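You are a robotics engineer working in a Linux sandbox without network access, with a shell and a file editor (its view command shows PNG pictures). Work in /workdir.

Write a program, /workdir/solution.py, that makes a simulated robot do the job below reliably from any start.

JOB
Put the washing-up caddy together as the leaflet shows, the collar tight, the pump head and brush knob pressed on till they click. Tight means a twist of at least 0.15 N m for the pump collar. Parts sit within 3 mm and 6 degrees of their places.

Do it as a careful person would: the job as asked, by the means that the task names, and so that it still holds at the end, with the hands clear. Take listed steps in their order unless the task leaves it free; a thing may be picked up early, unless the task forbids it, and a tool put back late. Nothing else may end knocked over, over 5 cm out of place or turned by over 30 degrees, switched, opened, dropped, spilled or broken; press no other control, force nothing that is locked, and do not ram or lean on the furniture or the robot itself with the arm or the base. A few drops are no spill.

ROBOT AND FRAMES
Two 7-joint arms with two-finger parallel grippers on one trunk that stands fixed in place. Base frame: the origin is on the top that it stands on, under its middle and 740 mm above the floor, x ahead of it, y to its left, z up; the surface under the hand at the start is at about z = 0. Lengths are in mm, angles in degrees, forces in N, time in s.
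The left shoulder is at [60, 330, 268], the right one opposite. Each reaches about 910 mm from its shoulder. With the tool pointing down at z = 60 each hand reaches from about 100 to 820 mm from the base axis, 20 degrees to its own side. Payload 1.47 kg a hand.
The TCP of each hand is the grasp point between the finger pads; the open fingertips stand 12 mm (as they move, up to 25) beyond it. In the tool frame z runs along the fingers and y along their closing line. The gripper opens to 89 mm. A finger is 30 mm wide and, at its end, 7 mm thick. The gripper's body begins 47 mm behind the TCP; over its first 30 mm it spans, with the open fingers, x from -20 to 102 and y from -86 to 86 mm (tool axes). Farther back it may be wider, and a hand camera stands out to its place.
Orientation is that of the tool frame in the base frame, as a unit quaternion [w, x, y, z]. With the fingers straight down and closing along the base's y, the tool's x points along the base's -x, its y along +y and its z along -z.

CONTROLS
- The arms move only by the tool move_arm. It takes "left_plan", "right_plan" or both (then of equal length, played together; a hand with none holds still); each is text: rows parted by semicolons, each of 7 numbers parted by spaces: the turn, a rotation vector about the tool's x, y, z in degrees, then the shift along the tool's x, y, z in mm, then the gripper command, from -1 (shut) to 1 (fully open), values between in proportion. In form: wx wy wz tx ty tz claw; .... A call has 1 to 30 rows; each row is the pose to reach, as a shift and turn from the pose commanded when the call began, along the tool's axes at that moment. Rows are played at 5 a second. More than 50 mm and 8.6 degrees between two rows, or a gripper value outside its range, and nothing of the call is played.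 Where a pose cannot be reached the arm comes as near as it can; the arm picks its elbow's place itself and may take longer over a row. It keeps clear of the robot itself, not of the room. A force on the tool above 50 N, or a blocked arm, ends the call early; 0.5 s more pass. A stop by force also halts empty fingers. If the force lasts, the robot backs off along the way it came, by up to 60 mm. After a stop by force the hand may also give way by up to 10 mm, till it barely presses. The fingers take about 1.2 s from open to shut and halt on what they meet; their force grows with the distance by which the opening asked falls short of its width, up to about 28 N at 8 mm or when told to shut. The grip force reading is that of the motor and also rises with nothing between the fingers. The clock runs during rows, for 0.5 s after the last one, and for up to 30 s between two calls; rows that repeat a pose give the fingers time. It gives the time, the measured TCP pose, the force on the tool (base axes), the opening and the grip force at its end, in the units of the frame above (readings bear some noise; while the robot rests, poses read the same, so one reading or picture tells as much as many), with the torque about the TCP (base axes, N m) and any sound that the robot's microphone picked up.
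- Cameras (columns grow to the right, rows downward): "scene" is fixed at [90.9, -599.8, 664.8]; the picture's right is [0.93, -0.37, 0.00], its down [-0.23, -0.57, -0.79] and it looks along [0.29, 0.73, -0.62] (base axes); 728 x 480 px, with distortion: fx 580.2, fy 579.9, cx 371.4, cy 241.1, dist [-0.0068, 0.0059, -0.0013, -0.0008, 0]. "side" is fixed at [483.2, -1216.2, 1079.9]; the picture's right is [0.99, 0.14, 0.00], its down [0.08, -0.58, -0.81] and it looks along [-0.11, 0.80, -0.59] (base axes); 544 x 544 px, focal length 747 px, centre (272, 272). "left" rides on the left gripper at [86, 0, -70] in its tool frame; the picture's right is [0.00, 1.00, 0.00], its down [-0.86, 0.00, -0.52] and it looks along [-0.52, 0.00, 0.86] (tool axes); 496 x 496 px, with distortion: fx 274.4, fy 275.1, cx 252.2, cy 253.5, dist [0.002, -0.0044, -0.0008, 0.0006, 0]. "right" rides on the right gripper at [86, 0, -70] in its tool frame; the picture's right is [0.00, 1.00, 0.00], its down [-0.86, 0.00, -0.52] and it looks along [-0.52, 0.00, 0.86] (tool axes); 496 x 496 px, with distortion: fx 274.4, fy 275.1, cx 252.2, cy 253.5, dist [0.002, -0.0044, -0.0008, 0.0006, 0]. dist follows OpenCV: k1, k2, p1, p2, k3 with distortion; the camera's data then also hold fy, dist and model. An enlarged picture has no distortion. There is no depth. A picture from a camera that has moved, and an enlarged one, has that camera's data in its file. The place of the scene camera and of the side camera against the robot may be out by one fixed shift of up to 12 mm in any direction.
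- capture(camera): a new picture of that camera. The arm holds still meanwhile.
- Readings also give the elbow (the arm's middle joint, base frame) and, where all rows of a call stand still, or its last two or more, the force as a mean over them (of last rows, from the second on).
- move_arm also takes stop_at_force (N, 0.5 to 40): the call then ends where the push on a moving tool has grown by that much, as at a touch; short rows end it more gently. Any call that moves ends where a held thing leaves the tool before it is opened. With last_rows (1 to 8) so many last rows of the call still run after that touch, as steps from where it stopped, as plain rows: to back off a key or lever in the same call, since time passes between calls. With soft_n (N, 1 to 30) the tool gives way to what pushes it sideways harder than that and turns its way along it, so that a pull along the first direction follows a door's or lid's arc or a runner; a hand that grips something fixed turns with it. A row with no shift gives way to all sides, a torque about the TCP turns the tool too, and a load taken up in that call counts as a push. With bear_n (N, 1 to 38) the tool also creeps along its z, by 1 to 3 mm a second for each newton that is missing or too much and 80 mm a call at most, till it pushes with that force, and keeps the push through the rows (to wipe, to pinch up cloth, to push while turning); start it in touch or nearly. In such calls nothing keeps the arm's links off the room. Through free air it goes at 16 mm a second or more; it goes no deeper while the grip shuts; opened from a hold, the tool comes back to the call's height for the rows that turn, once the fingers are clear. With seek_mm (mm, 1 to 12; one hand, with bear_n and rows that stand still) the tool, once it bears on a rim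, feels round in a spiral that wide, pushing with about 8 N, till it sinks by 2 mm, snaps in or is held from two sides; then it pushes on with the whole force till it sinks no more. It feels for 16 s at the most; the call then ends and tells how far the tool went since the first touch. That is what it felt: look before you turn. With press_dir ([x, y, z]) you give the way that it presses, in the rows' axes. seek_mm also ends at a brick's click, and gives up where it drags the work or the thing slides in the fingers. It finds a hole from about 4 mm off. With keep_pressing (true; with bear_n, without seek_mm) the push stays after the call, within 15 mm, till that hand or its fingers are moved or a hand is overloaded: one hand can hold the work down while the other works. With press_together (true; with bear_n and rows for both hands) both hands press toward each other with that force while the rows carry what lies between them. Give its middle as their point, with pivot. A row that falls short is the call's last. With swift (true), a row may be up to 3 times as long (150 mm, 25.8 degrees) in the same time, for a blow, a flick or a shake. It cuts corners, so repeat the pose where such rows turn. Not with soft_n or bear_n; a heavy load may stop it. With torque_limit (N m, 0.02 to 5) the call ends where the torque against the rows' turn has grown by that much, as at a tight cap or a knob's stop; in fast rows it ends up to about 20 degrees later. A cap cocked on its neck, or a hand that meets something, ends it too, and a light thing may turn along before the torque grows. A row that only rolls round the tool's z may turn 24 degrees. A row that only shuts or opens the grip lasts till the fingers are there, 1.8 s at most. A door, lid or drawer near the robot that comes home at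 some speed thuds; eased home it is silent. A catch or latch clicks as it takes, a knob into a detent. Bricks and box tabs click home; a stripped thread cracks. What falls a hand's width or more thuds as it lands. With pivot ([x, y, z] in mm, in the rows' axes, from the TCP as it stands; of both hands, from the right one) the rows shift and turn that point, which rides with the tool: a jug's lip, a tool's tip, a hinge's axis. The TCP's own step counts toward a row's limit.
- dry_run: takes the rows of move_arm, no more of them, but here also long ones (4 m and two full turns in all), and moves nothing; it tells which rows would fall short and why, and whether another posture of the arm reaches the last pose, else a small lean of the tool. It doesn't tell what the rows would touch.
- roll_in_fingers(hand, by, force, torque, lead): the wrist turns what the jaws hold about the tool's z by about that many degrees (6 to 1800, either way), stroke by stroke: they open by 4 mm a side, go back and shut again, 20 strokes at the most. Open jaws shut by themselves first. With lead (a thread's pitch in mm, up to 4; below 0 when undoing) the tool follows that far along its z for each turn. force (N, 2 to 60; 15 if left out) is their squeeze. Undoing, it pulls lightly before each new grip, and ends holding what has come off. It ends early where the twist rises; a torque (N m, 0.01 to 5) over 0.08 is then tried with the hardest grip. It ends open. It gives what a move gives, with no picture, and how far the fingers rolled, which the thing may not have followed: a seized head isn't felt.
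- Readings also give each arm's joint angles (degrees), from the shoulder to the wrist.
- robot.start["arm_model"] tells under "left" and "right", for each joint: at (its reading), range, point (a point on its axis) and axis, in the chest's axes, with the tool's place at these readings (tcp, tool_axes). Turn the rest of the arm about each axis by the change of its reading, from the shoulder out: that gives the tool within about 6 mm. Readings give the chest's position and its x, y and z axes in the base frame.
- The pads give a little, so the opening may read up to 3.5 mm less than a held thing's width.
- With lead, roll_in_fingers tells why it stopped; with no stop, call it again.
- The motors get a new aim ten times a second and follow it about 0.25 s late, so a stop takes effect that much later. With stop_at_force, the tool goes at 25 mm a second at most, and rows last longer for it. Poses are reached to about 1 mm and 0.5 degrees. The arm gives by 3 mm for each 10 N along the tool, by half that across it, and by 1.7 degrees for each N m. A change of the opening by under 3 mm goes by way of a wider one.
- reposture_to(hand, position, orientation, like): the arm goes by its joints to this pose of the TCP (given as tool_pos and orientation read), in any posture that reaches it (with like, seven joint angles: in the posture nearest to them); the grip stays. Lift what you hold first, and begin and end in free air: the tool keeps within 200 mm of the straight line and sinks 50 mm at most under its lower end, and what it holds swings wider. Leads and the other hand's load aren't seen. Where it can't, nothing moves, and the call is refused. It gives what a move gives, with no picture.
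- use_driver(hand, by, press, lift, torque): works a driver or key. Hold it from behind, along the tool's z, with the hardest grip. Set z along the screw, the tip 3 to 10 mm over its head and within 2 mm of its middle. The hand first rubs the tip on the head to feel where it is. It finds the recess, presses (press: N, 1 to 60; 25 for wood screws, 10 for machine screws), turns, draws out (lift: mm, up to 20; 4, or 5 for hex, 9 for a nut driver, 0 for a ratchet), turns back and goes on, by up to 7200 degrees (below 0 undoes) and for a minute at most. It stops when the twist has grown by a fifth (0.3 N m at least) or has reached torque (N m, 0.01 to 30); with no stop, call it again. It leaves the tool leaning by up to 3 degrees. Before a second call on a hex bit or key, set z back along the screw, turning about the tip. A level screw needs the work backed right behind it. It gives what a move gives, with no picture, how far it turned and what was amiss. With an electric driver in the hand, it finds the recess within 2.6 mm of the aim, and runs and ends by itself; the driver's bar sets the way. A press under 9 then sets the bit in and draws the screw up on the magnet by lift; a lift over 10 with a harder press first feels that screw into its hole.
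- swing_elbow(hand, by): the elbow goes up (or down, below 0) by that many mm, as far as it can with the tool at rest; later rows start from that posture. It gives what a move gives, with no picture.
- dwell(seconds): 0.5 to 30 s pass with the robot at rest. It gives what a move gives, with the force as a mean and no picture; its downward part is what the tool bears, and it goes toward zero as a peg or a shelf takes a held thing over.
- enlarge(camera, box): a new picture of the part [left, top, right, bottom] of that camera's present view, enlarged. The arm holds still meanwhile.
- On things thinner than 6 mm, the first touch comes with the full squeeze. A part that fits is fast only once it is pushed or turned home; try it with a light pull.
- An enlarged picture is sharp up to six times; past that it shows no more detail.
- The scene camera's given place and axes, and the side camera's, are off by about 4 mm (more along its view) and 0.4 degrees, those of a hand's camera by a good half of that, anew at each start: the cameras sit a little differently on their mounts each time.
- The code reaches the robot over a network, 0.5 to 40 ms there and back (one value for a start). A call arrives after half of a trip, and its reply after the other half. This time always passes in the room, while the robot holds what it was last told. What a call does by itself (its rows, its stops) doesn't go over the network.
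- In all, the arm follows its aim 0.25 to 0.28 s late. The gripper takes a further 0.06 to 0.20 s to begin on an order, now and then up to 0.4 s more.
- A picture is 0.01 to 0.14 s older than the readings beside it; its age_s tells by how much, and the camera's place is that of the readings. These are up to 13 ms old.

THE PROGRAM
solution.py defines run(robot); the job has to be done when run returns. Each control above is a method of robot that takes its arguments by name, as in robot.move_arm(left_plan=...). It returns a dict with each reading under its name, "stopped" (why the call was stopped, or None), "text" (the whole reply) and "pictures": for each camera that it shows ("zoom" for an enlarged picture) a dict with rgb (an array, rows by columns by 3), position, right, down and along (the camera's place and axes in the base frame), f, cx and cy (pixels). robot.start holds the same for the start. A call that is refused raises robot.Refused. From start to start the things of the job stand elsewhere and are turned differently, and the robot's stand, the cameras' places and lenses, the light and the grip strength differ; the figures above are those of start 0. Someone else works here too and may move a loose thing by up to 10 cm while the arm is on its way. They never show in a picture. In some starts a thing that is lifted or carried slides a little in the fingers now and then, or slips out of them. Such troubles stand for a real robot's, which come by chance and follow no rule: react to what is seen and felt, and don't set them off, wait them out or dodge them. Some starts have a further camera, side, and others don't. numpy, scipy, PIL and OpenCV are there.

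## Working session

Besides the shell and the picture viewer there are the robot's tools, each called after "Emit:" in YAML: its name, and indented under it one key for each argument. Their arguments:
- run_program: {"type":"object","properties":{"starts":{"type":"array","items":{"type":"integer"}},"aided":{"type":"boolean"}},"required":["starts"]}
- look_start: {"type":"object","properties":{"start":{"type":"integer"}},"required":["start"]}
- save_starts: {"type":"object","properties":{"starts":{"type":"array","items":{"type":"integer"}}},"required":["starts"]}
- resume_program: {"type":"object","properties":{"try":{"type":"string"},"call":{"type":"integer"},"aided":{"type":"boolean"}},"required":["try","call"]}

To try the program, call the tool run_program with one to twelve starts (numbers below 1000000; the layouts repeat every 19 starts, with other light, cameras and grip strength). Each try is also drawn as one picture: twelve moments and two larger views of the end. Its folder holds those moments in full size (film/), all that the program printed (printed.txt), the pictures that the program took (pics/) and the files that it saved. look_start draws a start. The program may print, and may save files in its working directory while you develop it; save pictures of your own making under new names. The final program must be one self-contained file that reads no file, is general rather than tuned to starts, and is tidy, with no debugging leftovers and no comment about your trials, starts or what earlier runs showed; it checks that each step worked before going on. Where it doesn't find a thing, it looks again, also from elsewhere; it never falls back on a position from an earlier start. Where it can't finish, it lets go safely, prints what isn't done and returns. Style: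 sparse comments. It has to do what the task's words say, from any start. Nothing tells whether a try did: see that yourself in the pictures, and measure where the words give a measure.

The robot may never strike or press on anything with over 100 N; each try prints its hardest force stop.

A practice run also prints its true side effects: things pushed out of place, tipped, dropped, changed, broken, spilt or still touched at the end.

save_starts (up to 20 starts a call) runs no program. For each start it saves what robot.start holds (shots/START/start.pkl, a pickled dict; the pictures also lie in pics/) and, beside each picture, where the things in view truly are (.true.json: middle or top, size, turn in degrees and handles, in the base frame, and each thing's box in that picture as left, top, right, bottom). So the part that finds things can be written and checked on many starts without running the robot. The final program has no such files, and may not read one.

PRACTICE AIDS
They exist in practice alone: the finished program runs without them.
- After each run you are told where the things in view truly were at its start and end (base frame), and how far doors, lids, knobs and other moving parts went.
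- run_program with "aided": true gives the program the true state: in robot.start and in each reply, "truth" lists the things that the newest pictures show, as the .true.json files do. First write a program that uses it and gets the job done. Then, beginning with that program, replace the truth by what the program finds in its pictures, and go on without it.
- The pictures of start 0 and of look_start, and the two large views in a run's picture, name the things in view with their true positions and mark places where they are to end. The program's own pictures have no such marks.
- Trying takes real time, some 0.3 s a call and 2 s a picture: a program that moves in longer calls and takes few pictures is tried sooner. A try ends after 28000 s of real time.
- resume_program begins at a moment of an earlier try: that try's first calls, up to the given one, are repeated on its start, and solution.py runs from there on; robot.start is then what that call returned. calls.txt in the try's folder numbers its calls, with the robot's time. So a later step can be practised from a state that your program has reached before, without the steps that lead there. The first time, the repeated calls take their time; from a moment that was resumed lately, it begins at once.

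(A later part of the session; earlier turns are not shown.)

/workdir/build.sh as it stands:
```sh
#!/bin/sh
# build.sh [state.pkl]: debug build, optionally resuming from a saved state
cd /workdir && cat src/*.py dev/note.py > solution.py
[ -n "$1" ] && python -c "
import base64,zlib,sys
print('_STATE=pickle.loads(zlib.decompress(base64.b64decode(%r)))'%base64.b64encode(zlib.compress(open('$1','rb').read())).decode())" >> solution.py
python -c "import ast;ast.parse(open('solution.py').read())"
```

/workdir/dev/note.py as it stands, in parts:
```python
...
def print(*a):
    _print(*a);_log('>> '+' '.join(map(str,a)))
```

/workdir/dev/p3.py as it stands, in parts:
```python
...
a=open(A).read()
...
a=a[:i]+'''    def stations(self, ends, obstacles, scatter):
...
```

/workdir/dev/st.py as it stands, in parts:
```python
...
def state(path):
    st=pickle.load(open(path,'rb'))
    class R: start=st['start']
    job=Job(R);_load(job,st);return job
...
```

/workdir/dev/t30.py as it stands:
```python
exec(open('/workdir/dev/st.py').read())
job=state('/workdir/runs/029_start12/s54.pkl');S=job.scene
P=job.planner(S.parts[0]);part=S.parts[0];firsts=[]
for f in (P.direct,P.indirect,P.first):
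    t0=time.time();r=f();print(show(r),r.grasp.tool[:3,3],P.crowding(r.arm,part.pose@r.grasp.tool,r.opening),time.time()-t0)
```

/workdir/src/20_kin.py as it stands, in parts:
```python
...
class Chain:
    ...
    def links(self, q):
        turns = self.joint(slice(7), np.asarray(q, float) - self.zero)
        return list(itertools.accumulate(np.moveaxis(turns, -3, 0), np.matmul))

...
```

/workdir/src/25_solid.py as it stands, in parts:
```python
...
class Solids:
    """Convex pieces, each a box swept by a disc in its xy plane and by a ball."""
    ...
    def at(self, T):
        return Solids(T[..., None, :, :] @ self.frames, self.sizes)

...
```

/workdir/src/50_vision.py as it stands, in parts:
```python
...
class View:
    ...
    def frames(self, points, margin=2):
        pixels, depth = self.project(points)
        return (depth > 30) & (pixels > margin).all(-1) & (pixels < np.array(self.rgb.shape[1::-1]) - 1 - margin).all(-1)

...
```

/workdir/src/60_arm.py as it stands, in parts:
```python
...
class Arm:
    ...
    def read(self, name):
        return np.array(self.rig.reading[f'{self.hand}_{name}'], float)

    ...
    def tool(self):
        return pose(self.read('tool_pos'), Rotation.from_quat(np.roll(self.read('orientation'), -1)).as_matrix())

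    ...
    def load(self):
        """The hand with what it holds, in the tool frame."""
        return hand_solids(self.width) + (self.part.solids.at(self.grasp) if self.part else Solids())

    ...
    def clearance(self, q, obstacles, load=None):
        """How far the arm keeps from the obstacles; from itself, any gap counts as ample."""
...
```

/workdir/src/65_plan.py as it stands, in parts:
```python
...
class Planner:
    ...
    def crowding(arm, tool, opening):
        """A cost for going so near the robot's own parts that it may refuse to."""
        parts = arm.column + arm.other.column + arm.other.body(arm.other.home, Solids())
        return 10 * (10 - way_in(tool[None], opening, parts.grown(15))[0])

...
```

Emit:
run_program:
  starts: [7,12,14,17]
  aided: true

```text
start 7: the program ran to its end; ended at 642 s after 323 calls; force stops 0; side effects: none; picture: runs/030_start7/film.png
truly, at the start (base frame, mm): caddy base middle [354.0, 26.0, 18.0], turned -106.0 degrees; square soap bottle middle [518.0, 332.0, 53.0], turned -41.0 degrees; soap pump middle [428.0, 233.0, 74.0], turned -86.0 degrees; sponge grate middle [243.0, -219.0, 40.0], turned -86.0 degrees; brush head middle [320.0, -173.0, 44.0], turned -86.0 degrees; cloth rail middle [388.0, -208.0, 67.0], turned 4.0 degrees; pump collar middle [362.0, 276.0, 23.0], turned -165.0 degrees; pump head middle [220.0, 334.0, 12.0], turned -177.0 degrees; brush knob middle [339.0, -237.0, 43.0], turned 39.0 degrees; leaflet middle [593.0, -79.0, 133.0], turned -90.0 degrees; rail packing middle [308.0, -214.0, 12.0], turned -86.0 degrees; pump packing middle [370.0, 269.0, 24.0], turned -86.0 degrees; yellow baby t-shirt middle [423.0, -430.0, 23.0], its own corners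 (two of the hem, then the upper outer ends) [[479.0, -478.0, 35.0], [327.0, -480.0, 2.0], [409.0, -334.0, 1.0], [498.0, -461.0, 27.0]], the middle of its top edge [489.0, -475.0, 2.0], 25% lying open
truly, at the end (base frame, mm): caddy base middle [354.0, 26.0, 18.0], turned -106.0 degrees; square soap bottle middle [368.0, 106.0, 59.0], turned -16.0 degrees; soap pump middle [368.0, 106.0, 77.0], turned -88.0 degrees; sponge grate middle [345.0, 28.0, 37.0], turned 74.0 degrees; brush head middle [324.0, -49.0, 43.0], turned -41.0 degrees; cloth rail middle [383.0, -13.0, 76.0], turned 164.0 degrees; pump collar middle [368.0, 106.0, 103.0], turned 162.0 degrees; pump head middle [365.0, 97.0, 137.0], turned -107.0 degrees; brush knob middle [324.0, -49.0, 73.0], turned 38.0 degrees; red baby t-shirt middle [423.0, 517.0, 20.0], its own corners (two of the hem, then the upper outer ends) [[379.0, 538.0, 1.0], [411.0, 534.0, 2.0], [361.0, 547.0, 3.0], [454.0, 463.0, 1.0]], the middle of its top edge [431.0, 586.0, 2.0], 28% lying open; yellow baby t-shirt middle [423.0, -430.0, 23.0], its own corners (two of the hem, then the upper outer ends) [[479.0, -478.0, 35.0], [327.0, -480.0, 2.0], [409.0, -334.0, 1.0], [498.0, -461.0, 27.0]], the middle of its top edge [489.0, -475.0, 2.0], 25% lying open; pump packing middle [370.0, 269.0, 24.0], turned -86.0 degrees
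Trying again: the fingers did not close on the part
The caddy is put together.

start 12: the program ran to its end; ended at 829 s after 450 calls; force stops 0; side effects: none; picture: runs/030_start12/film.png
truly, at the start (base frame, mm): caddy base middle [216.0, -76.0, 18.0], turned -45.0 degrees; square soap bottle middle [135.0, 243.0, 26.0], turned -60.0 degrees; soap pump middle [351.0, 133.0, 74.0], turned -92.0 degrees; sponge grate middle [231.0, -349.0, 40.0], turned 90.0 degrees; brush head middle [305.0, -276.0, 44.0], turned -88.0 degrees; cloth rail middle [371.0, -313.0, 67.0], turned 2.0 degrees; pump collar middle [230.0, 97.0, 23.0], turned -107.0 degrees; pump head middle [278.0, 305.0, 12.0], turned 97.0 degrees; brush knob middle [334.0, -358.0, 43.0], turned -76.0 degrees; yellow baby t-shirt middle [373.0, -529.0, 23.0], its own corners (two of the hem, then the upper outer ends) [[429.0, -578.0, 35.0], [277.0, -580.0, 2.0], [359.0, -434.0, 1.0], [448.0, -561.0, 27.0]], the middle of its top edge [440.0, -575.0, 2.0], 25% lying open; pump packing middle [297.0, 174.0, 24.0], turned -92.0 degrees; leaflet middle [540.0, -129.0, 133.0], turned -93.0 degrees; rail packing middle [291.0, -316.0, 12.0], turned -88.0 degrees; red baby t-shirt middle [373.0, 417.0, 20.0], its own corners (two of the hem, then the upper outer ends) [[329.0, 438.0, 1.0], [361.0, 434.0, 2.0], [311.0, 447.0, 3.0], [404.0, 363.0, 1.0]], the middle of its top edge [380.0, 486.0, 2.0], 28% lying open
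truly, at the end (base frame, mm): caddy base middle [216.0, -76.0, 18.0], turned -45.0 degrees; square soap bottle middle [152.0, -26.0, 59.0], turned -45.0 degrees; soap pump middle [153.0, -27.0, 77.0], turned -79.0 degrees; sponge grate middle [209.0, -82.0, 37.0], turned 135.0 degrees; brush head middle [266.0, -139.0, 43.0], turned -27.0 degrees; cloth rail middle [265.0, -69.0, 76.0], turned 45.0 degrees; pump collar middle [152.0, -26.0, 103.0], turned -120.0 degrees; pump head middle [159.0, -33.0, 136.0], turned -45.0 degrees; brush knob middle [266.0, -139.0, 73.0], turned -134.0 degrees; yellow baby t-shirt middle [373.0, -529.0, 23.0], its own corners (two of the hem, then the upper outer ends) [[429.0, -578.0, 35.0], [277.0, -580.0, 2.0], [359.0, -434.0, 1.0], [448.0, -561.0, 27.0]], the middle of its top edge [440.0, -575.0, 2.0], 25% lying open; red baby t-shirt middle [373.0, 417.0, 20.0], its own corners (two of the hem, then the upper outer ends) [[329.0, 438.0, 1.0], [361.0, 434.0, 2.0], [311.0, 447.0, 3.0], [404.0, 363.0, 1.0]], the middle of its top edge [380.0, 486.0, 2.0], 28% lying open; rail packing middle [291.0, -316.0, 12.0], turned -88.0 degrees
Trying again: the left hand met something on its way
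Trying again: the left hand met something on its way
Trying again: the left hand met something on its way
Trying again: the pump head slipped out of the fingers
Trying again: the left arm finds no way to its work
The caddy is put together.

start 14: the program ran to its end; ended at 553 s after 283 calls; force stops 0; side effects: none; picture: runs/030_start14/film.png
truly, at the start (base frame, mm): caddy base middle [337.0, 73.0, 18.0], turned -87.0 degrees; square soap bottle middle [455.0, 81.0, 48.0], turned 167.0 degrees; soap pump middle [425.0, 278.0, 74.0], turned -86.0 degrees; sponge grate middle [273.0, -170.0, 40.0], turned -92.0 degrees; brush head middle [354.0, -134.0, 44.0], turned -92.0 degrees; cloth rail middle [418.0, -176.0, 67.0], turned -2.0 degrees; pump collar middle [235.0, 13.0, 9.0], turned 103.0 degrees; pump head middle [220.0, 243.0, 12.0], turned -112.0 degrees; brush knob middle [351.0, -214.0, 43.0], turned -92.0 degrees; leaflet middle [609.0, 46.0, 133.0], turned -90.0 degrees; pump packing middle [367.0, 314.0, 24.0], turned -86.0 degrees; rail packing middle [338.0, -173.0, 12.0], turned -92.0 degrees; yellow baby t-shirt middle [423.0, -380.0, 23.0], its own corners (two of the hem, then the upper outer ends) [[479.0, -428.0, 35.0], [327.0, -430.0, 2.0], [409.0, -284.0, 1.0], [498.0, -411.0, 27.0]], the middle of its top edge [489.0, -425.0, 2.0], 25% lying open
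truly, at the end (base frame, mm): caddy base middle [337.0, 73.0, 18.0], turned -87.0 degrees; square soap bottle middle [324.0, 153.0, 59.0], turned 93.0 degrees; soap pump middle [324.0, 153.0, 77.0], turned -97.0 degrees; sponge grate middle [329.0, 73.0, 37.0], turned 93.0 degrees; brush head middle [332.0, -8.0, 43.0], turned -75.0 degrees; cloth rail middle [376.0, 45.0, 76.0], turned 3.0 degrees; pump collar middle [324.0, 153.0, 103.0], turned 29.0 degrees; pump head middle [324.0, 144.0, 136.0], turned -87.0 degrees; brush knob middle [332.0, -8.0, 73.0], turned -88.0 degrees; red baby t-shirt middle [423.0, 567.0, 20.0], its own corners (two of the hem, then the upper outer ends) [[379.0, 588.0, 1.0], [411.0, 584.0, 2.0], [361.0, 597.0, 3.0], [454.0, 513.0, 1.0]], the middle of its top edge [431.0, 636.0, 2.0], 28% lying open; yellow baby t-shirt middle [423.0, -380.0, 23.0], its own corners (two of the hem, then the upper outer ends) [[479.0, -428.0, 35.0], [327.0, -430.0, 2.0], [409.0, -284.0, 1.0], [498.0, -411.0, 27.0]], the middle of its top edge [489.0, -425.0, 2.0], 25% lying open; pump packing middle [368.0, 314.0, 24.0], turned -86.0 degrees
The caddy is put together.

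start 17: the program ran to its end; ended at 608 s after 313 calls; force stops 0; side effects: none; picture: runs/030_start17/film.png
truly, at the start (base frame, mm): caddy base middle [240.0, -28.0, 18.0], turned 4.0 degrees; square soap bottle middle [443.0, 156.0, 48.0], turned 145.0 degrees; soap pump middle [388.0, 242.0, 74.0], turned -93.0 degrees; sponge grate middle [299.0, -232.0, 40.0], turned -90.0 degrees; brush head middle [379.0, -192.0, 44.0], turned -90.0 degrees; cloth rail middle [444.0, -231.0, 67.0], turned 0.0 degrees; pump collar middle [438.0, 233.0, 23.0], turned -177.0 degrees; pump head middle [225.0, 131.0, 12.0], turned 138.0 degrees; brush knob middle [394.0, -276.0, 43.0], turned 150.0 degrees; rail packing middle [364.0, -232.0, 12.0], turned -90.0 degrees; yellow baby t-shirt middle [423.0, -429.0, 23.0], its own corners (two of the hem, then the upper outer ends) [[479.0, -478.0, 35.0], [327.0, -480.0, 2.0], [409.0, -334.0, 1.0], [498.0, -461.0, 27.0]], the middle of its top edge [490.0, -475.0, 2.0], 25% lying open; leaflet middle [615.0, 30.0, 133.0], turned -90.0 degrees; pump packing middle [336.0, 285.0, 24.0], turned -93.0 degrees
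truly, at the end (base frame, mm): caddy base middle [240.0, -28.0, 18.0], turned 4.0 degrees; square soap bottle middle [160.0, -41.0, 59.0], turned 94.0 degrees; soap pump middle [160.0, -41.0, 77.0], turned -102.0 degrees; sponge grate middle [241.0, -36.0, 37.0], turned -176.0 degrees; brush head middle [321.0, -32.0, 43.0], turned -86.0 degrees; cloth rail middle [268.0, 12.0, 76.0], turned 94.0 degrees; pump collar middle [160.0, -41.0, 103.0], turned 93.0 degrees; pump head middle [170.0, -40.0, 136.0], turned 4.0 degrees; brush knob middle [321.0, -32.0, 73.0], turned 138.0 degrees; red baby t-shirt middle [423.0, 517.0, 20.0], its own corners (two of the hem, then the upper outer ends) [[379.0, 538.0, 1.0], [411.0, 534.0, 2.0], [361.0, 547.0, 3.0], [453.0, 463.0, 1.0]], the middle of its top edge [430.0, 586.0, 2.0], 28% lying open; yellow baby t-shirt middle [423.0, -429.0, 23.0], its own corners (two of the hem, then the upper outer ends) [[479.0, -478.0, 35.0], [327.0, -480.0, 2.0], [409.0, -334.0, 1.0], [498.0, -461.0, 27.0]], the middle of its top edge [490.0, -475.0, 2.0], 25% lying open; pump packing middle [336.0, 285.0, 24.0], turned -93.0 degrees
The caddy is put together.
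```

```bash
cd /workdir; cut -c1-200 runs/030_start12/notes.txt | sed -n '13,75p'; echo; cut -c1-200 runs/030_start7/notes.txt | sed -n '6,32p'
```

```text
#12 c54 165s search rail 0.79 [ 370.4 -313.7    4. ] z[  0   0 100] x2
#13 c54 171s pick bottle 109.50 [183.6 270.6 109.6] z[-23 -13 -97] x29 left w51.4 tilt105 c166
#14 c62 212s take bottle 0.71 [176.2 266.7  25.7] z[-87 -50   0] x-30
   c64 move_arm None ["left hand out of reach, approached as far as the arm can: row 7 (row 7: the arm would meet the robot's body; short by 7.0 mm and 0.0 degrees)"]
>> Trying again: the left hand met something on its way
#15 c73 236s search bottle 0.77 [176.4 266.8  25.7] z[-87 -49   0] x71
#16 c79 252s confirm bottle 0.77 [176.7 266.8  25.7] z[-87 -49   0] x-152
#17 c79 256s pick bottle 115.50 [184.4 271.2 111.1] z[-22 -13 -97] x-150 left w51.4 tilt105 c173
#18 c83 268s take bottle 0.76 [176.7 266.9  25.7] z[-87 -50   0] x-133
   c85 move_arm None ["left hand out of reach, approached as far as the arm can: row 8 (row 8: the arm would meet the robot's body; short by 6.0 mm and 0.0 degrees)"]
>> Trying again: the left hand met something on its way
#19 c94 291s search bottle 0.77 [176.6 266.6  25.7] z[-87 -49   0] x97
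#20 c99 304s confirm bottle 0.69 [176.5 267.4  25.7] z[-87 -49   0] x116
#21 c99 308s pick bottle 109.50 [182.5 274.4 109.6] z[-21 -16 -96] x29 left w51.4 tilt105 c182
#22 c104 320s take bottle 0.68 [176.  267.   25.7] z[-86 -51   0] x117
   c106 move_arm None ["left hand out of reach, approached as far as the arm can: row 6 (row 6: the arm would meet the robot's body; short by 6.0 mm and 0.0 degrees)"]
>> Trying again: the left hand met something on its way
#23 c115 341s search bottle 0.77 [176.8 266.7  25.7] z[-87 -49   0] x-148
#24 c120 354s confirm bottle 0.76 [176.9 266.7  25.7] z[-87 -49   0] x-126
#25 c120 360s pick bottle 122.36 [189.7 273.9 109.6] z[-22 -13 -97] x30 left w51.4 tilt105 c154
#26 c126 373s take bottle 0.71 [176.5 266.6  25.7] z[-87 -49   0] x-107
#27 c134 392s hand over bottle 0.08 [343.  -79.3 233. ] z[-43  79 -43] x0 right w51.4 tilt0 c202
#28 c139 402s in hand bottle 0.71 d[-0.9 -1.3 -0.8] r[-0.1  0.   0.1]
#29 c155 434s parent base 0.60 d[-0.  -0.4  0. ] r[-0.  0. -0.]
#30 c155 434s in hand bottle 0.74 d[-0.9  0.1 -1. ] r[0. 0. 0.]
#31 c157 442s lowered bottle 0.51 d[-0.1  0.3  0.5] r[-0.2 -0.2 -0.2] 
#32 c161 449s verify bottle 0.72 d[-0.4  0.6  0.1] r[ 0.1  0.1 -1. ]
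#33 c161 449s pick pump 1.60 [350.2 132.5 202.9] z[   0    0 -100] x-44 right w12.1 tilt0 c30
#34 c167 457s take pump 0.64 [350.6 132.   18. ] z[  0   0 100] x1
#35 c181 491s parent bottle 0.74 d[ 0.4  0.1 -0. ] r[ 0. -0. -0.]
#36 c181 491s in hand pump 0.56 d[-0.4  0.2  0.1] r[0.1 0.  0. ]
#37 c183 502s lowered pump -0.46 d[ 0.4 -0.4 -0.5] r[-0.1 -0.  -0. ] 
#38 c187 510s verify pump 0.70 d[-0.  -1.5 -0.9] r[-0.6  0.1 -0. ]
#39 c187 510s pick collar 4.80 [229.1  96.9 110. ] z[   0    0 -100] x-32 right w32.2 tilt0 c30
#40 c195 526s take collar 0.75 [229.3  96.7  14. ] z[  0   0 100] x-0
#41 c207 557s parent pump 0.63 d[ 0.4 -0.2 -0. ] r[ 0. -0.  0.]
#42 c207 557s in hand collar 0.70 d[-0.3 -0.2  0.2] r[0.2 0.1 0. ]
#43 c209 568s lowered collar -0.86 d[-0.6 -0.5 -0.9] r[ 0.1 -0.1  0. ] 
#44 c213 575s verify collar 0.78 d[-0.3 -0.4 -1. ] r[-0.2  0.2 -0. ]
#45 c220 586s take collar 0.75 [152.2 -26.7 102. ] z[  0   0 100] x-44
#46 c224 658s rolled collar 5.00 [152.5 -26.  124.2] z[   0   -1 -100] x-32
   c225 roll_in_fingers the twist at the wrist rose to the torque asked for []
#47 c225 712s rolled collar 5.80 [153.7 -25.  123.4] z[  -1   -1 -100] x8 the twist at the wrist rose to the torque asked for
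#48 c231 722s verify collar 0.77 d[-0.3 -0.  -8.5] r[ 0.  0. -0.]
#49 c231 725s pick pump head 155.60 [278.4 295.4 109.6] z[   0    0 -100] x21 right w16.9 tilt180 c65
#50 c235 731s take pump head 0.72 [278.8 295.2  23. ] z[   0    0 -100] x97
>> Trying again: the pump head slipped out of the fingers
   c241 move_arm stopped in row 1 (right hand): the held thing left the tool; the commanded pose is now the measured  []
#51 c251 756s search pump head 0.72 [288.5 228.6  37. ] z[   0    0 -100] x69
#52 c256 771s confirm pump head 0.74 [288.3 228.5  37. ] z[   0    0 -100] x69
#53 c256 773s pick pump head 155.60 [288.3 228.5 123.6] z[   0    0 -100] x-6 right w16.9 tilt180 c56
#54 c262 787s take pump head 0.73 [288.9 227.9  37. ] z[   0    0 -100] x69
#55 c269 804s hand over pump head 6.00 [304.7  94.3 181.9] z[   0 -100    0] x0 left w22 tilt0 c323
# c272 refused left [-95.   8.  91. 164.  84.  83.   2.] it found no way there; nothing moved
# c273 refused left [-95.   8.  91. 164.  84.  83.   2.] it found no way there; nothing moved
# c274 refused left [-95.   8.  91. 164.  84.  83.   2.] it found no way there; nothing moved
# c274 refused left [-89.   6.  84. 161.  83.  84.   4.] it found no way there; nothing moved
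# c274 refused left [-100.    9.   84.  163.   72.   87.    3.] it found no way there; nothing moved
# c274 refused left [-92.   6.  80. 161.  77.  86.   4.] it found no way there; nothing moved
# c275 refused left [-100.    9.   84.  163.   72.   87.    3.] it found no way there; nothing moved
# c276 refused left [-100.    9.   84.  163.   72.   87.    3.] it found no way there; nothing moved
>> Trying again: the left arm finds no way to its work
#56 c280 827s hand over pump head 6.00 [304.7  94.3 181.9] z[   0 -100    0] x0 left w22 tilt0 c293

#5 c52 108s search bottle 0.39 [516.7 332.3   0. ] z[  0   0 100] x51
#6 c59 140s confirm bottle 0.66 [507.7 320.6   7.6] z[21 24 95] x-131
#7 c59 150s search pump 0.59 [428.1 233.   18. ] z[  0   0 100] x-0
#8 c59 160s search collar 0.80 [361.8 276.7  14. ] z[  0   0 100] x-0
#9 c59 170s search pump head 0.70 [229.  334.4   0. ] z[  0   0 100] x-177
#10 c59 173s search grate 0.77 [ 243.2 -218.3   24. ] z[  0   0 100] x94
#11 c59 178s search brush head 0.60 [ 319.7 -172.4   24. ] z[  0   0 100] x-1
#12 c59 181s search knob 0.57 [ 339.1 -236.3   24. ] z[  0   0 100] x-0
#13 c59 182s search rail 0.74 [ 387.6 -207.9    4. ] z[  0   0 100] x4
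#14 c59 183s pick bottle 0.08 [538.2 356.  147.9] z[-21 -24 -95] x-41 left w51.4 tilt0 c17
#15 c62 211s take bottle 0.70 [507.6 319.9   7.6] z[20 24 95] x-131
#16 c75 249s parent base 0.61 d[ 0.1 -0.1  0. ] r[ 0.  0. -0.]
#17 c75 249s in hand bottle 0.78 d[-1.1  0.6 -0.3] r[0.1 0.3 0. ]
#18 c77 258s lowered bottle -0.01 d[ 0.4 -0.3 -0. ] r[ 0.  -0.2 -0. ] 
#19 c81 266s verify bottle 0.73 d[ 0.8 -0.1  0.2] r[ 0.  -0.  -0.2]
#20 c81 266s pick pump 1.60 [428.1 233.  202.9] z[   0    0 -100] x-15 left w12.1 tilt0 c23
#21 c88 280s take pump 0.61 [427.7 232.9  18. ] z[  0   0 100] x1
#22 c98 303s parent bottle 0.75 d[-0.2 -0.2 -0. ] r[ 0.  0. -0.]
#23 c98 303s in hand pump 0.56 d[-0.6  0.2  0.7] r[-0.   0.1 -0. ]
#24 c100 312s lowered pump -0.45 d[ 0.2 -0.1 -0.5] r[-0.3  0.1 -0. ] 
#25 c104 320s verify pump 0.67 d[ 0.3  0.3 -0.8] r[ 0.3 -0.1  0. ]
#26 c104 321s pick collar 4.80 [361.7 276.7 110. ] z[   0    0 -100] x-15 left w32.2 tilt0 c30
#27 c109 329s take collar 0.77 [361.5 276.5  14. ] z[  0   0 100] x-1
#28 c122 356s parent pump 0.67 d[ 0.1  0.6 -0. ] r[-0.  0. -0.]
#29 c122 356s in hand collar 0.65 d[ 0.   0.2 -0.2] r[0.2 0.1 0. ]
#30 c124 364s lowered collar -0.12 d[-0.3 -0.  -0.1] r[0.2 0.1 0. ] 
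#31 c128 371s verify collar 0.74 d[-1.1  0.1 -0.4] r[-0.1  0.2  0. ]
```

```bash
cd /workdir; cut -c1-200 runs/030_start12/notes.txt | sed -n '76,130p'; grep -E "^c(23[5-9]|24[01]) " runs/030_start12/trace.txt | cut -c1-220; cat > dev/t27.py <<'EOF'
exec(open('/workdir/dev/st.py').read())
def rep(a):
    L=a.chain.links(a.joints)
    hs=a.load().at(a.tool)
    for nm,col in (('own',a.column),('link1',a.links[1].at(L[1])),('link3',a.links[3].at(L[3]))):
        print(nm,'hand',[round(float(Solids(hs.frames[i:i+1],hs.sizes[i:i+1]).clearance(col,99))) for i in range(len(hs.sizes))],{i:round(float(s.at(L[i]).clearance(col,99))) for i,s in a.links.items()})
for k in (64,85,106):
    job=state(f'/workdir/runs/030_start12/s{k}.pkl');a=job.arms[0];print(a.joints,a.tool[:3,3],a.width);rep(a)
EOF
python dev/t27.py;  grep -E "^c(12[5-9]|130) " runs/030_start12/trace.txt | cut -c1-220
```

```text
#57 c285 835s in hand pump head 0.67 d[-1.1  1.3 -0.9] r[1.  1.2 0.1]
#58 c301 870s parent pump 0.49 d[ 0. -0. -0.] r[-0.  0. -0.]
#59 c301 870s in hand pump head 0.61 d[-0.6 -0.2  0.1] r[-0.3 -1.1  2.3]
#60 c303 875s lowered pump head 5.86 d[-0.2 -1.   5.9] r[-0.  0.  0.] 
#61 c304 881s pushed pump head 0.36 d[ 1.5 -2.5  0.4] r[-0.4 -0.1  0.2] heard: snap
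#62 c308 888s verify pump head 0.71 d[-0.6 -0.8 -0.1] r[-0.6  0.4  0.6]
#63 c308 890s pick grate 32.33 [ 230.8 -383.4  138. ] z[   0    0 -100] x-0 right w2.6 tilt0 c111
#64 c318 907s take grate 0.69 [ 231.4 -349.6   24. ] z[  0   0 100] x90
# c324 refused right [ 52. -39. -14. 153.  50.  20. -45.] it found no way there; nothing moved
# c324 refused right [ 52. -40. -21. 152.  75.  -2. -70.] it found no way there; nothing moved
#65 c336 943s parent base 0.62 d[0.2 0.5 0. ] r[-0.  0.  0.]
#66 c336 943s in hand grate 0.68 d[-1.9 -1.6 -5.1] r[-1.8  1.8 -0. ]
#67 c348 973s parent base 0.63 d[0.1 0.1 0. ] r[-0. -0.  0.]
#68 c348 973s in hand grate 0.67 d[ 0.1  0.1 -0.1] r[ 0.4 -0.4 -0. ]
#69 c350 979s lowered grate -0.98 d[ 0.2  0.1 -1. ] r[ 0.1 -0.   0.2] 
#70 c354 985s verify grate 0.66 d[ 0.3  0.1 -1. ] r[-0.  -0.3  0.3]
#71 c354 985s pick brush head 7.37 [ 304.1 -275.6  135. ] z[   0    0 -100] x-151 left w47 tilt0 c44
#72 c360 995s take brush head 0.52 [ 304.5 -275.7   24. ] z[  0   0 100] x-2
#73 c370 1013s parent base 0.50 d[-0.4  0.  -0. ] r[0. 0. 0.]
#74 c370 1014s in hand brush head 0.61 d[-0.5  0.2  0. ] r[-0.2  0.2 -0. ]
#75 c372 1019s lowered brush head 0.04 d[0.1 0.2 0. ] r[-0.   0.2  0. ] 
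#76 c376 1024s verify brush head 0.69 d[-0.1 -0.  -0.4] r[-0.3  0.3 -0. ]
#77 c376 1024s pick knob 0.00 [ 332.9 -357.8  160.8] z[   0    0 -100] x-167 right w36 tilt0 c34
#78 c383 1034s take knob 0.53 [ 333.3 -357.7   24. ] z[  0   0 100] x-3
#79 c398 1065s parent brush head 0.63 d[ 0.1 -0.2  0. ] r[ 0. -0.  0.]
#80 c398 1066s in hand knob 0.51 d[-0.7  0.1 -0.2] r[-0.2 -0.1  0. ]
#81 c400 1071s lowered knob 0.40 d[0.5 0.1 0.4] r[0.1 0.1 0.1] heard: snap
#82 c404 1076s verify knob 0.60 d[0.6 0.4 0.3] r[-0.  -0.1  0. ]
#83 c404 1076s pick rail 0.00 [ 370.3 -313.7  214.4] z[   0    0 -100] x92 right w6 tilt0 c8
#84 c410 1083s take rail 0.68 [ 371.1 -312.8    4. ] z[  0   0 100] x2
#85 c421 1100s parent base 0.76 d[-0.2 -0.3  0. ] r[ 0. -0.  0.]
#86 c421 1100s in hand rail 0.67 d[0.  0.7 0.9] r[ 0.5 -0.2 -0.2]
#87 c423 1106s lowered rail 1.28 d[1.  0.1 1.3] r[-0.2  0.1 -0.2] 
#88 c424 1109s pushed rail 1.28 d[1.9 1.9 1.3] r[ 0.4 -0.6 -0.2] 
#89 c428 1116s verify rail 0.69 d[0.7 0.5 0.5] r[-1.1  1.  -0.4]
#90 c434 1128s verify pump head 0.66 d[-0.3 -0.8 -0.2] r[-0.   0.   0.2]
#91 c438 1136s verify knob 0.65 d[ 0.7  0.6 -0.3] r[ 0.5  0.2 -0. ]
>> The caddy is put together.
c235 enlarge camera=right box=[183 175 292 285]
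c236 move_arm  | r [278.9, 295.6, 71.3] w31.0 F[-0.7, -0.5, -1.1]
c237 move_arm stop_at_force=5 | r [278.9, 295.3, 39.9] w31.0 F[-0.1, -0.1, -0.4]
c238 move_arm  | r [278.9, 295.3, 39.8] w16.5 F[-0.7, 0.1, -0.2]
c239 move_arm  | r [278.9, 295.3, 89.7] w16.5 F[0.0, -0.3, 0.1]
c240 reposture_to hand=right like=[ 76.  26. -23. 102.  29.  65.  85.] | r [305.1, 145.2, 120.4] w0.2 F[0.8, -0.8, 0.1]
c241 move_arm  | r [305.1, 145.2, 120.1] w0.2 F[0.6, 0.3, -0.6] STOP stopped in row 1 (right hand): the held thing left the tool;
[ -17.9   -2.1   24.   160.3 -163.6  -35.  -159. ] [171.  263.7  52.3] 58.2
own hand [86, 90, 29, 29, 99, 99, 99, 32, 27, 25, 41, 39, 49, 99, 99, 50] {1: -94, 3: 99, 4: 99, 5: 72}
link1 hand [99, 99, 99, 99, 99, 99, 99, 99, 99, 82, 81, 41, 46, 99, 99, 34] {1: -124, 3: -71, 4: 43, 5: 40}
link3 hand [99, 99, 99, 99, 99, 99, 99, 99, 99, 99, 99, 99, 99, 99, 99, 99] {1: -71, 3: -124, 4: -108, 5: 92}
[   5.    -1.8    1.   160.1 -164.6  -35.2   22. ] [170.9 263.8  53.4] 58.2
own hand [29, 30, 87, 91, 32, 27, 25, 99, 99, 99, 36, 39, 97, 48, 54, 50] {1: -94, 3: 99, 4: 99, 5: 73}
link1 hand [99, 99, 99, 99, 99, 99, 82, 99, 99, 99, 85, 54, 99, 49, 61, 49] {1: -124, 3: -71, 4: 43, 5: 61}
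link3 hand [99, 99, 99, 99, 99, 99, 99, 99, 99, 99, 99, 99, 99, 99, 99, 99] {1: -71, 3: -124, 4: -108, 5: 91}
[   6.3   -4.2   -4.   161.4 -163.2  -35.8 -162.1] [170.7 264.9  58.6] 58.2
own hand [88, 92, 31, 34, 99, 99, 99, 31, 25, 23, 38, 36, 45, 99, 99, 45] {1: -94, 3: 99, 4: 99, 5: 67}
link1 hand [99, 99, 99, 99, 99, 99, 99, 99, 97, 79, 84, 49, 57, 99, 99, 43] {1: -124, 3: -71, 4: 42, 5: 55}
link3 hand [99, 99, 99, 99, 99, 99, 99, 99, 99, 99, 99, 99, 99, 99, 99, 99] {1: -71, 3: -124, 4: -108, 5: 91}
c125 reposture_to hand=left like=[  82.  -28.  -61.  156.  164.  -49. -113.] | l [189.4, 273.9, 109.1] w64.8 F[0.9, 0.8, 0.6]
c126 enlarge camera=left box=[155 183 349 377]
c127 move_arm  | l [180.7, 269.2, 73.5] w64.8 F[-0.4, 0.0, 0.0]
c128 move_arm stop_at_force=5 | l [173.3, 265.0, 43.0] w64.8 F[-0.2, 0.5, 0.0]
c129 move_arm  | l [174.2, 264.9, 43.5] w52.2 F[-0.3, 0.6, 0.9]
c130 move_arm  | l [174.0, 264.6, 83.9] w52.2 F[0.2, -0.7, -0.5]
```

```bash
cd /workdir; sed -i 's/way_in(tool\[None\], opening, parts.grown(15))/way_in(tool[None], opening, parts.grown(20))/' src/65_plan.py; python dev/t30.py; ./build.sh
```

```text
l w51.4 o58 g38 c310 z[ 0.8  0.5 -0.3] q[  6. -37. 131. 145.   1.  82. 152.] [15.4  0.  80.4] 183.6386343682534 2.22802734375
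l w51.4 o58 g122 c183 z[-0.2 -0.1 -1. ] q[ -26.  -12.   27.  156. -163.  -49. -163.] [16.2  0.   3.4] 32.95556535067945 3.635373592376709
l w51.4 o58 g122 c183 z[-0.2 -0.1 -1. ] q[ -26.  -12.   27.  156. -163.  -49. -163.] [16.2  0.   3.4] 32.95556535067945 5.850671291351318
```

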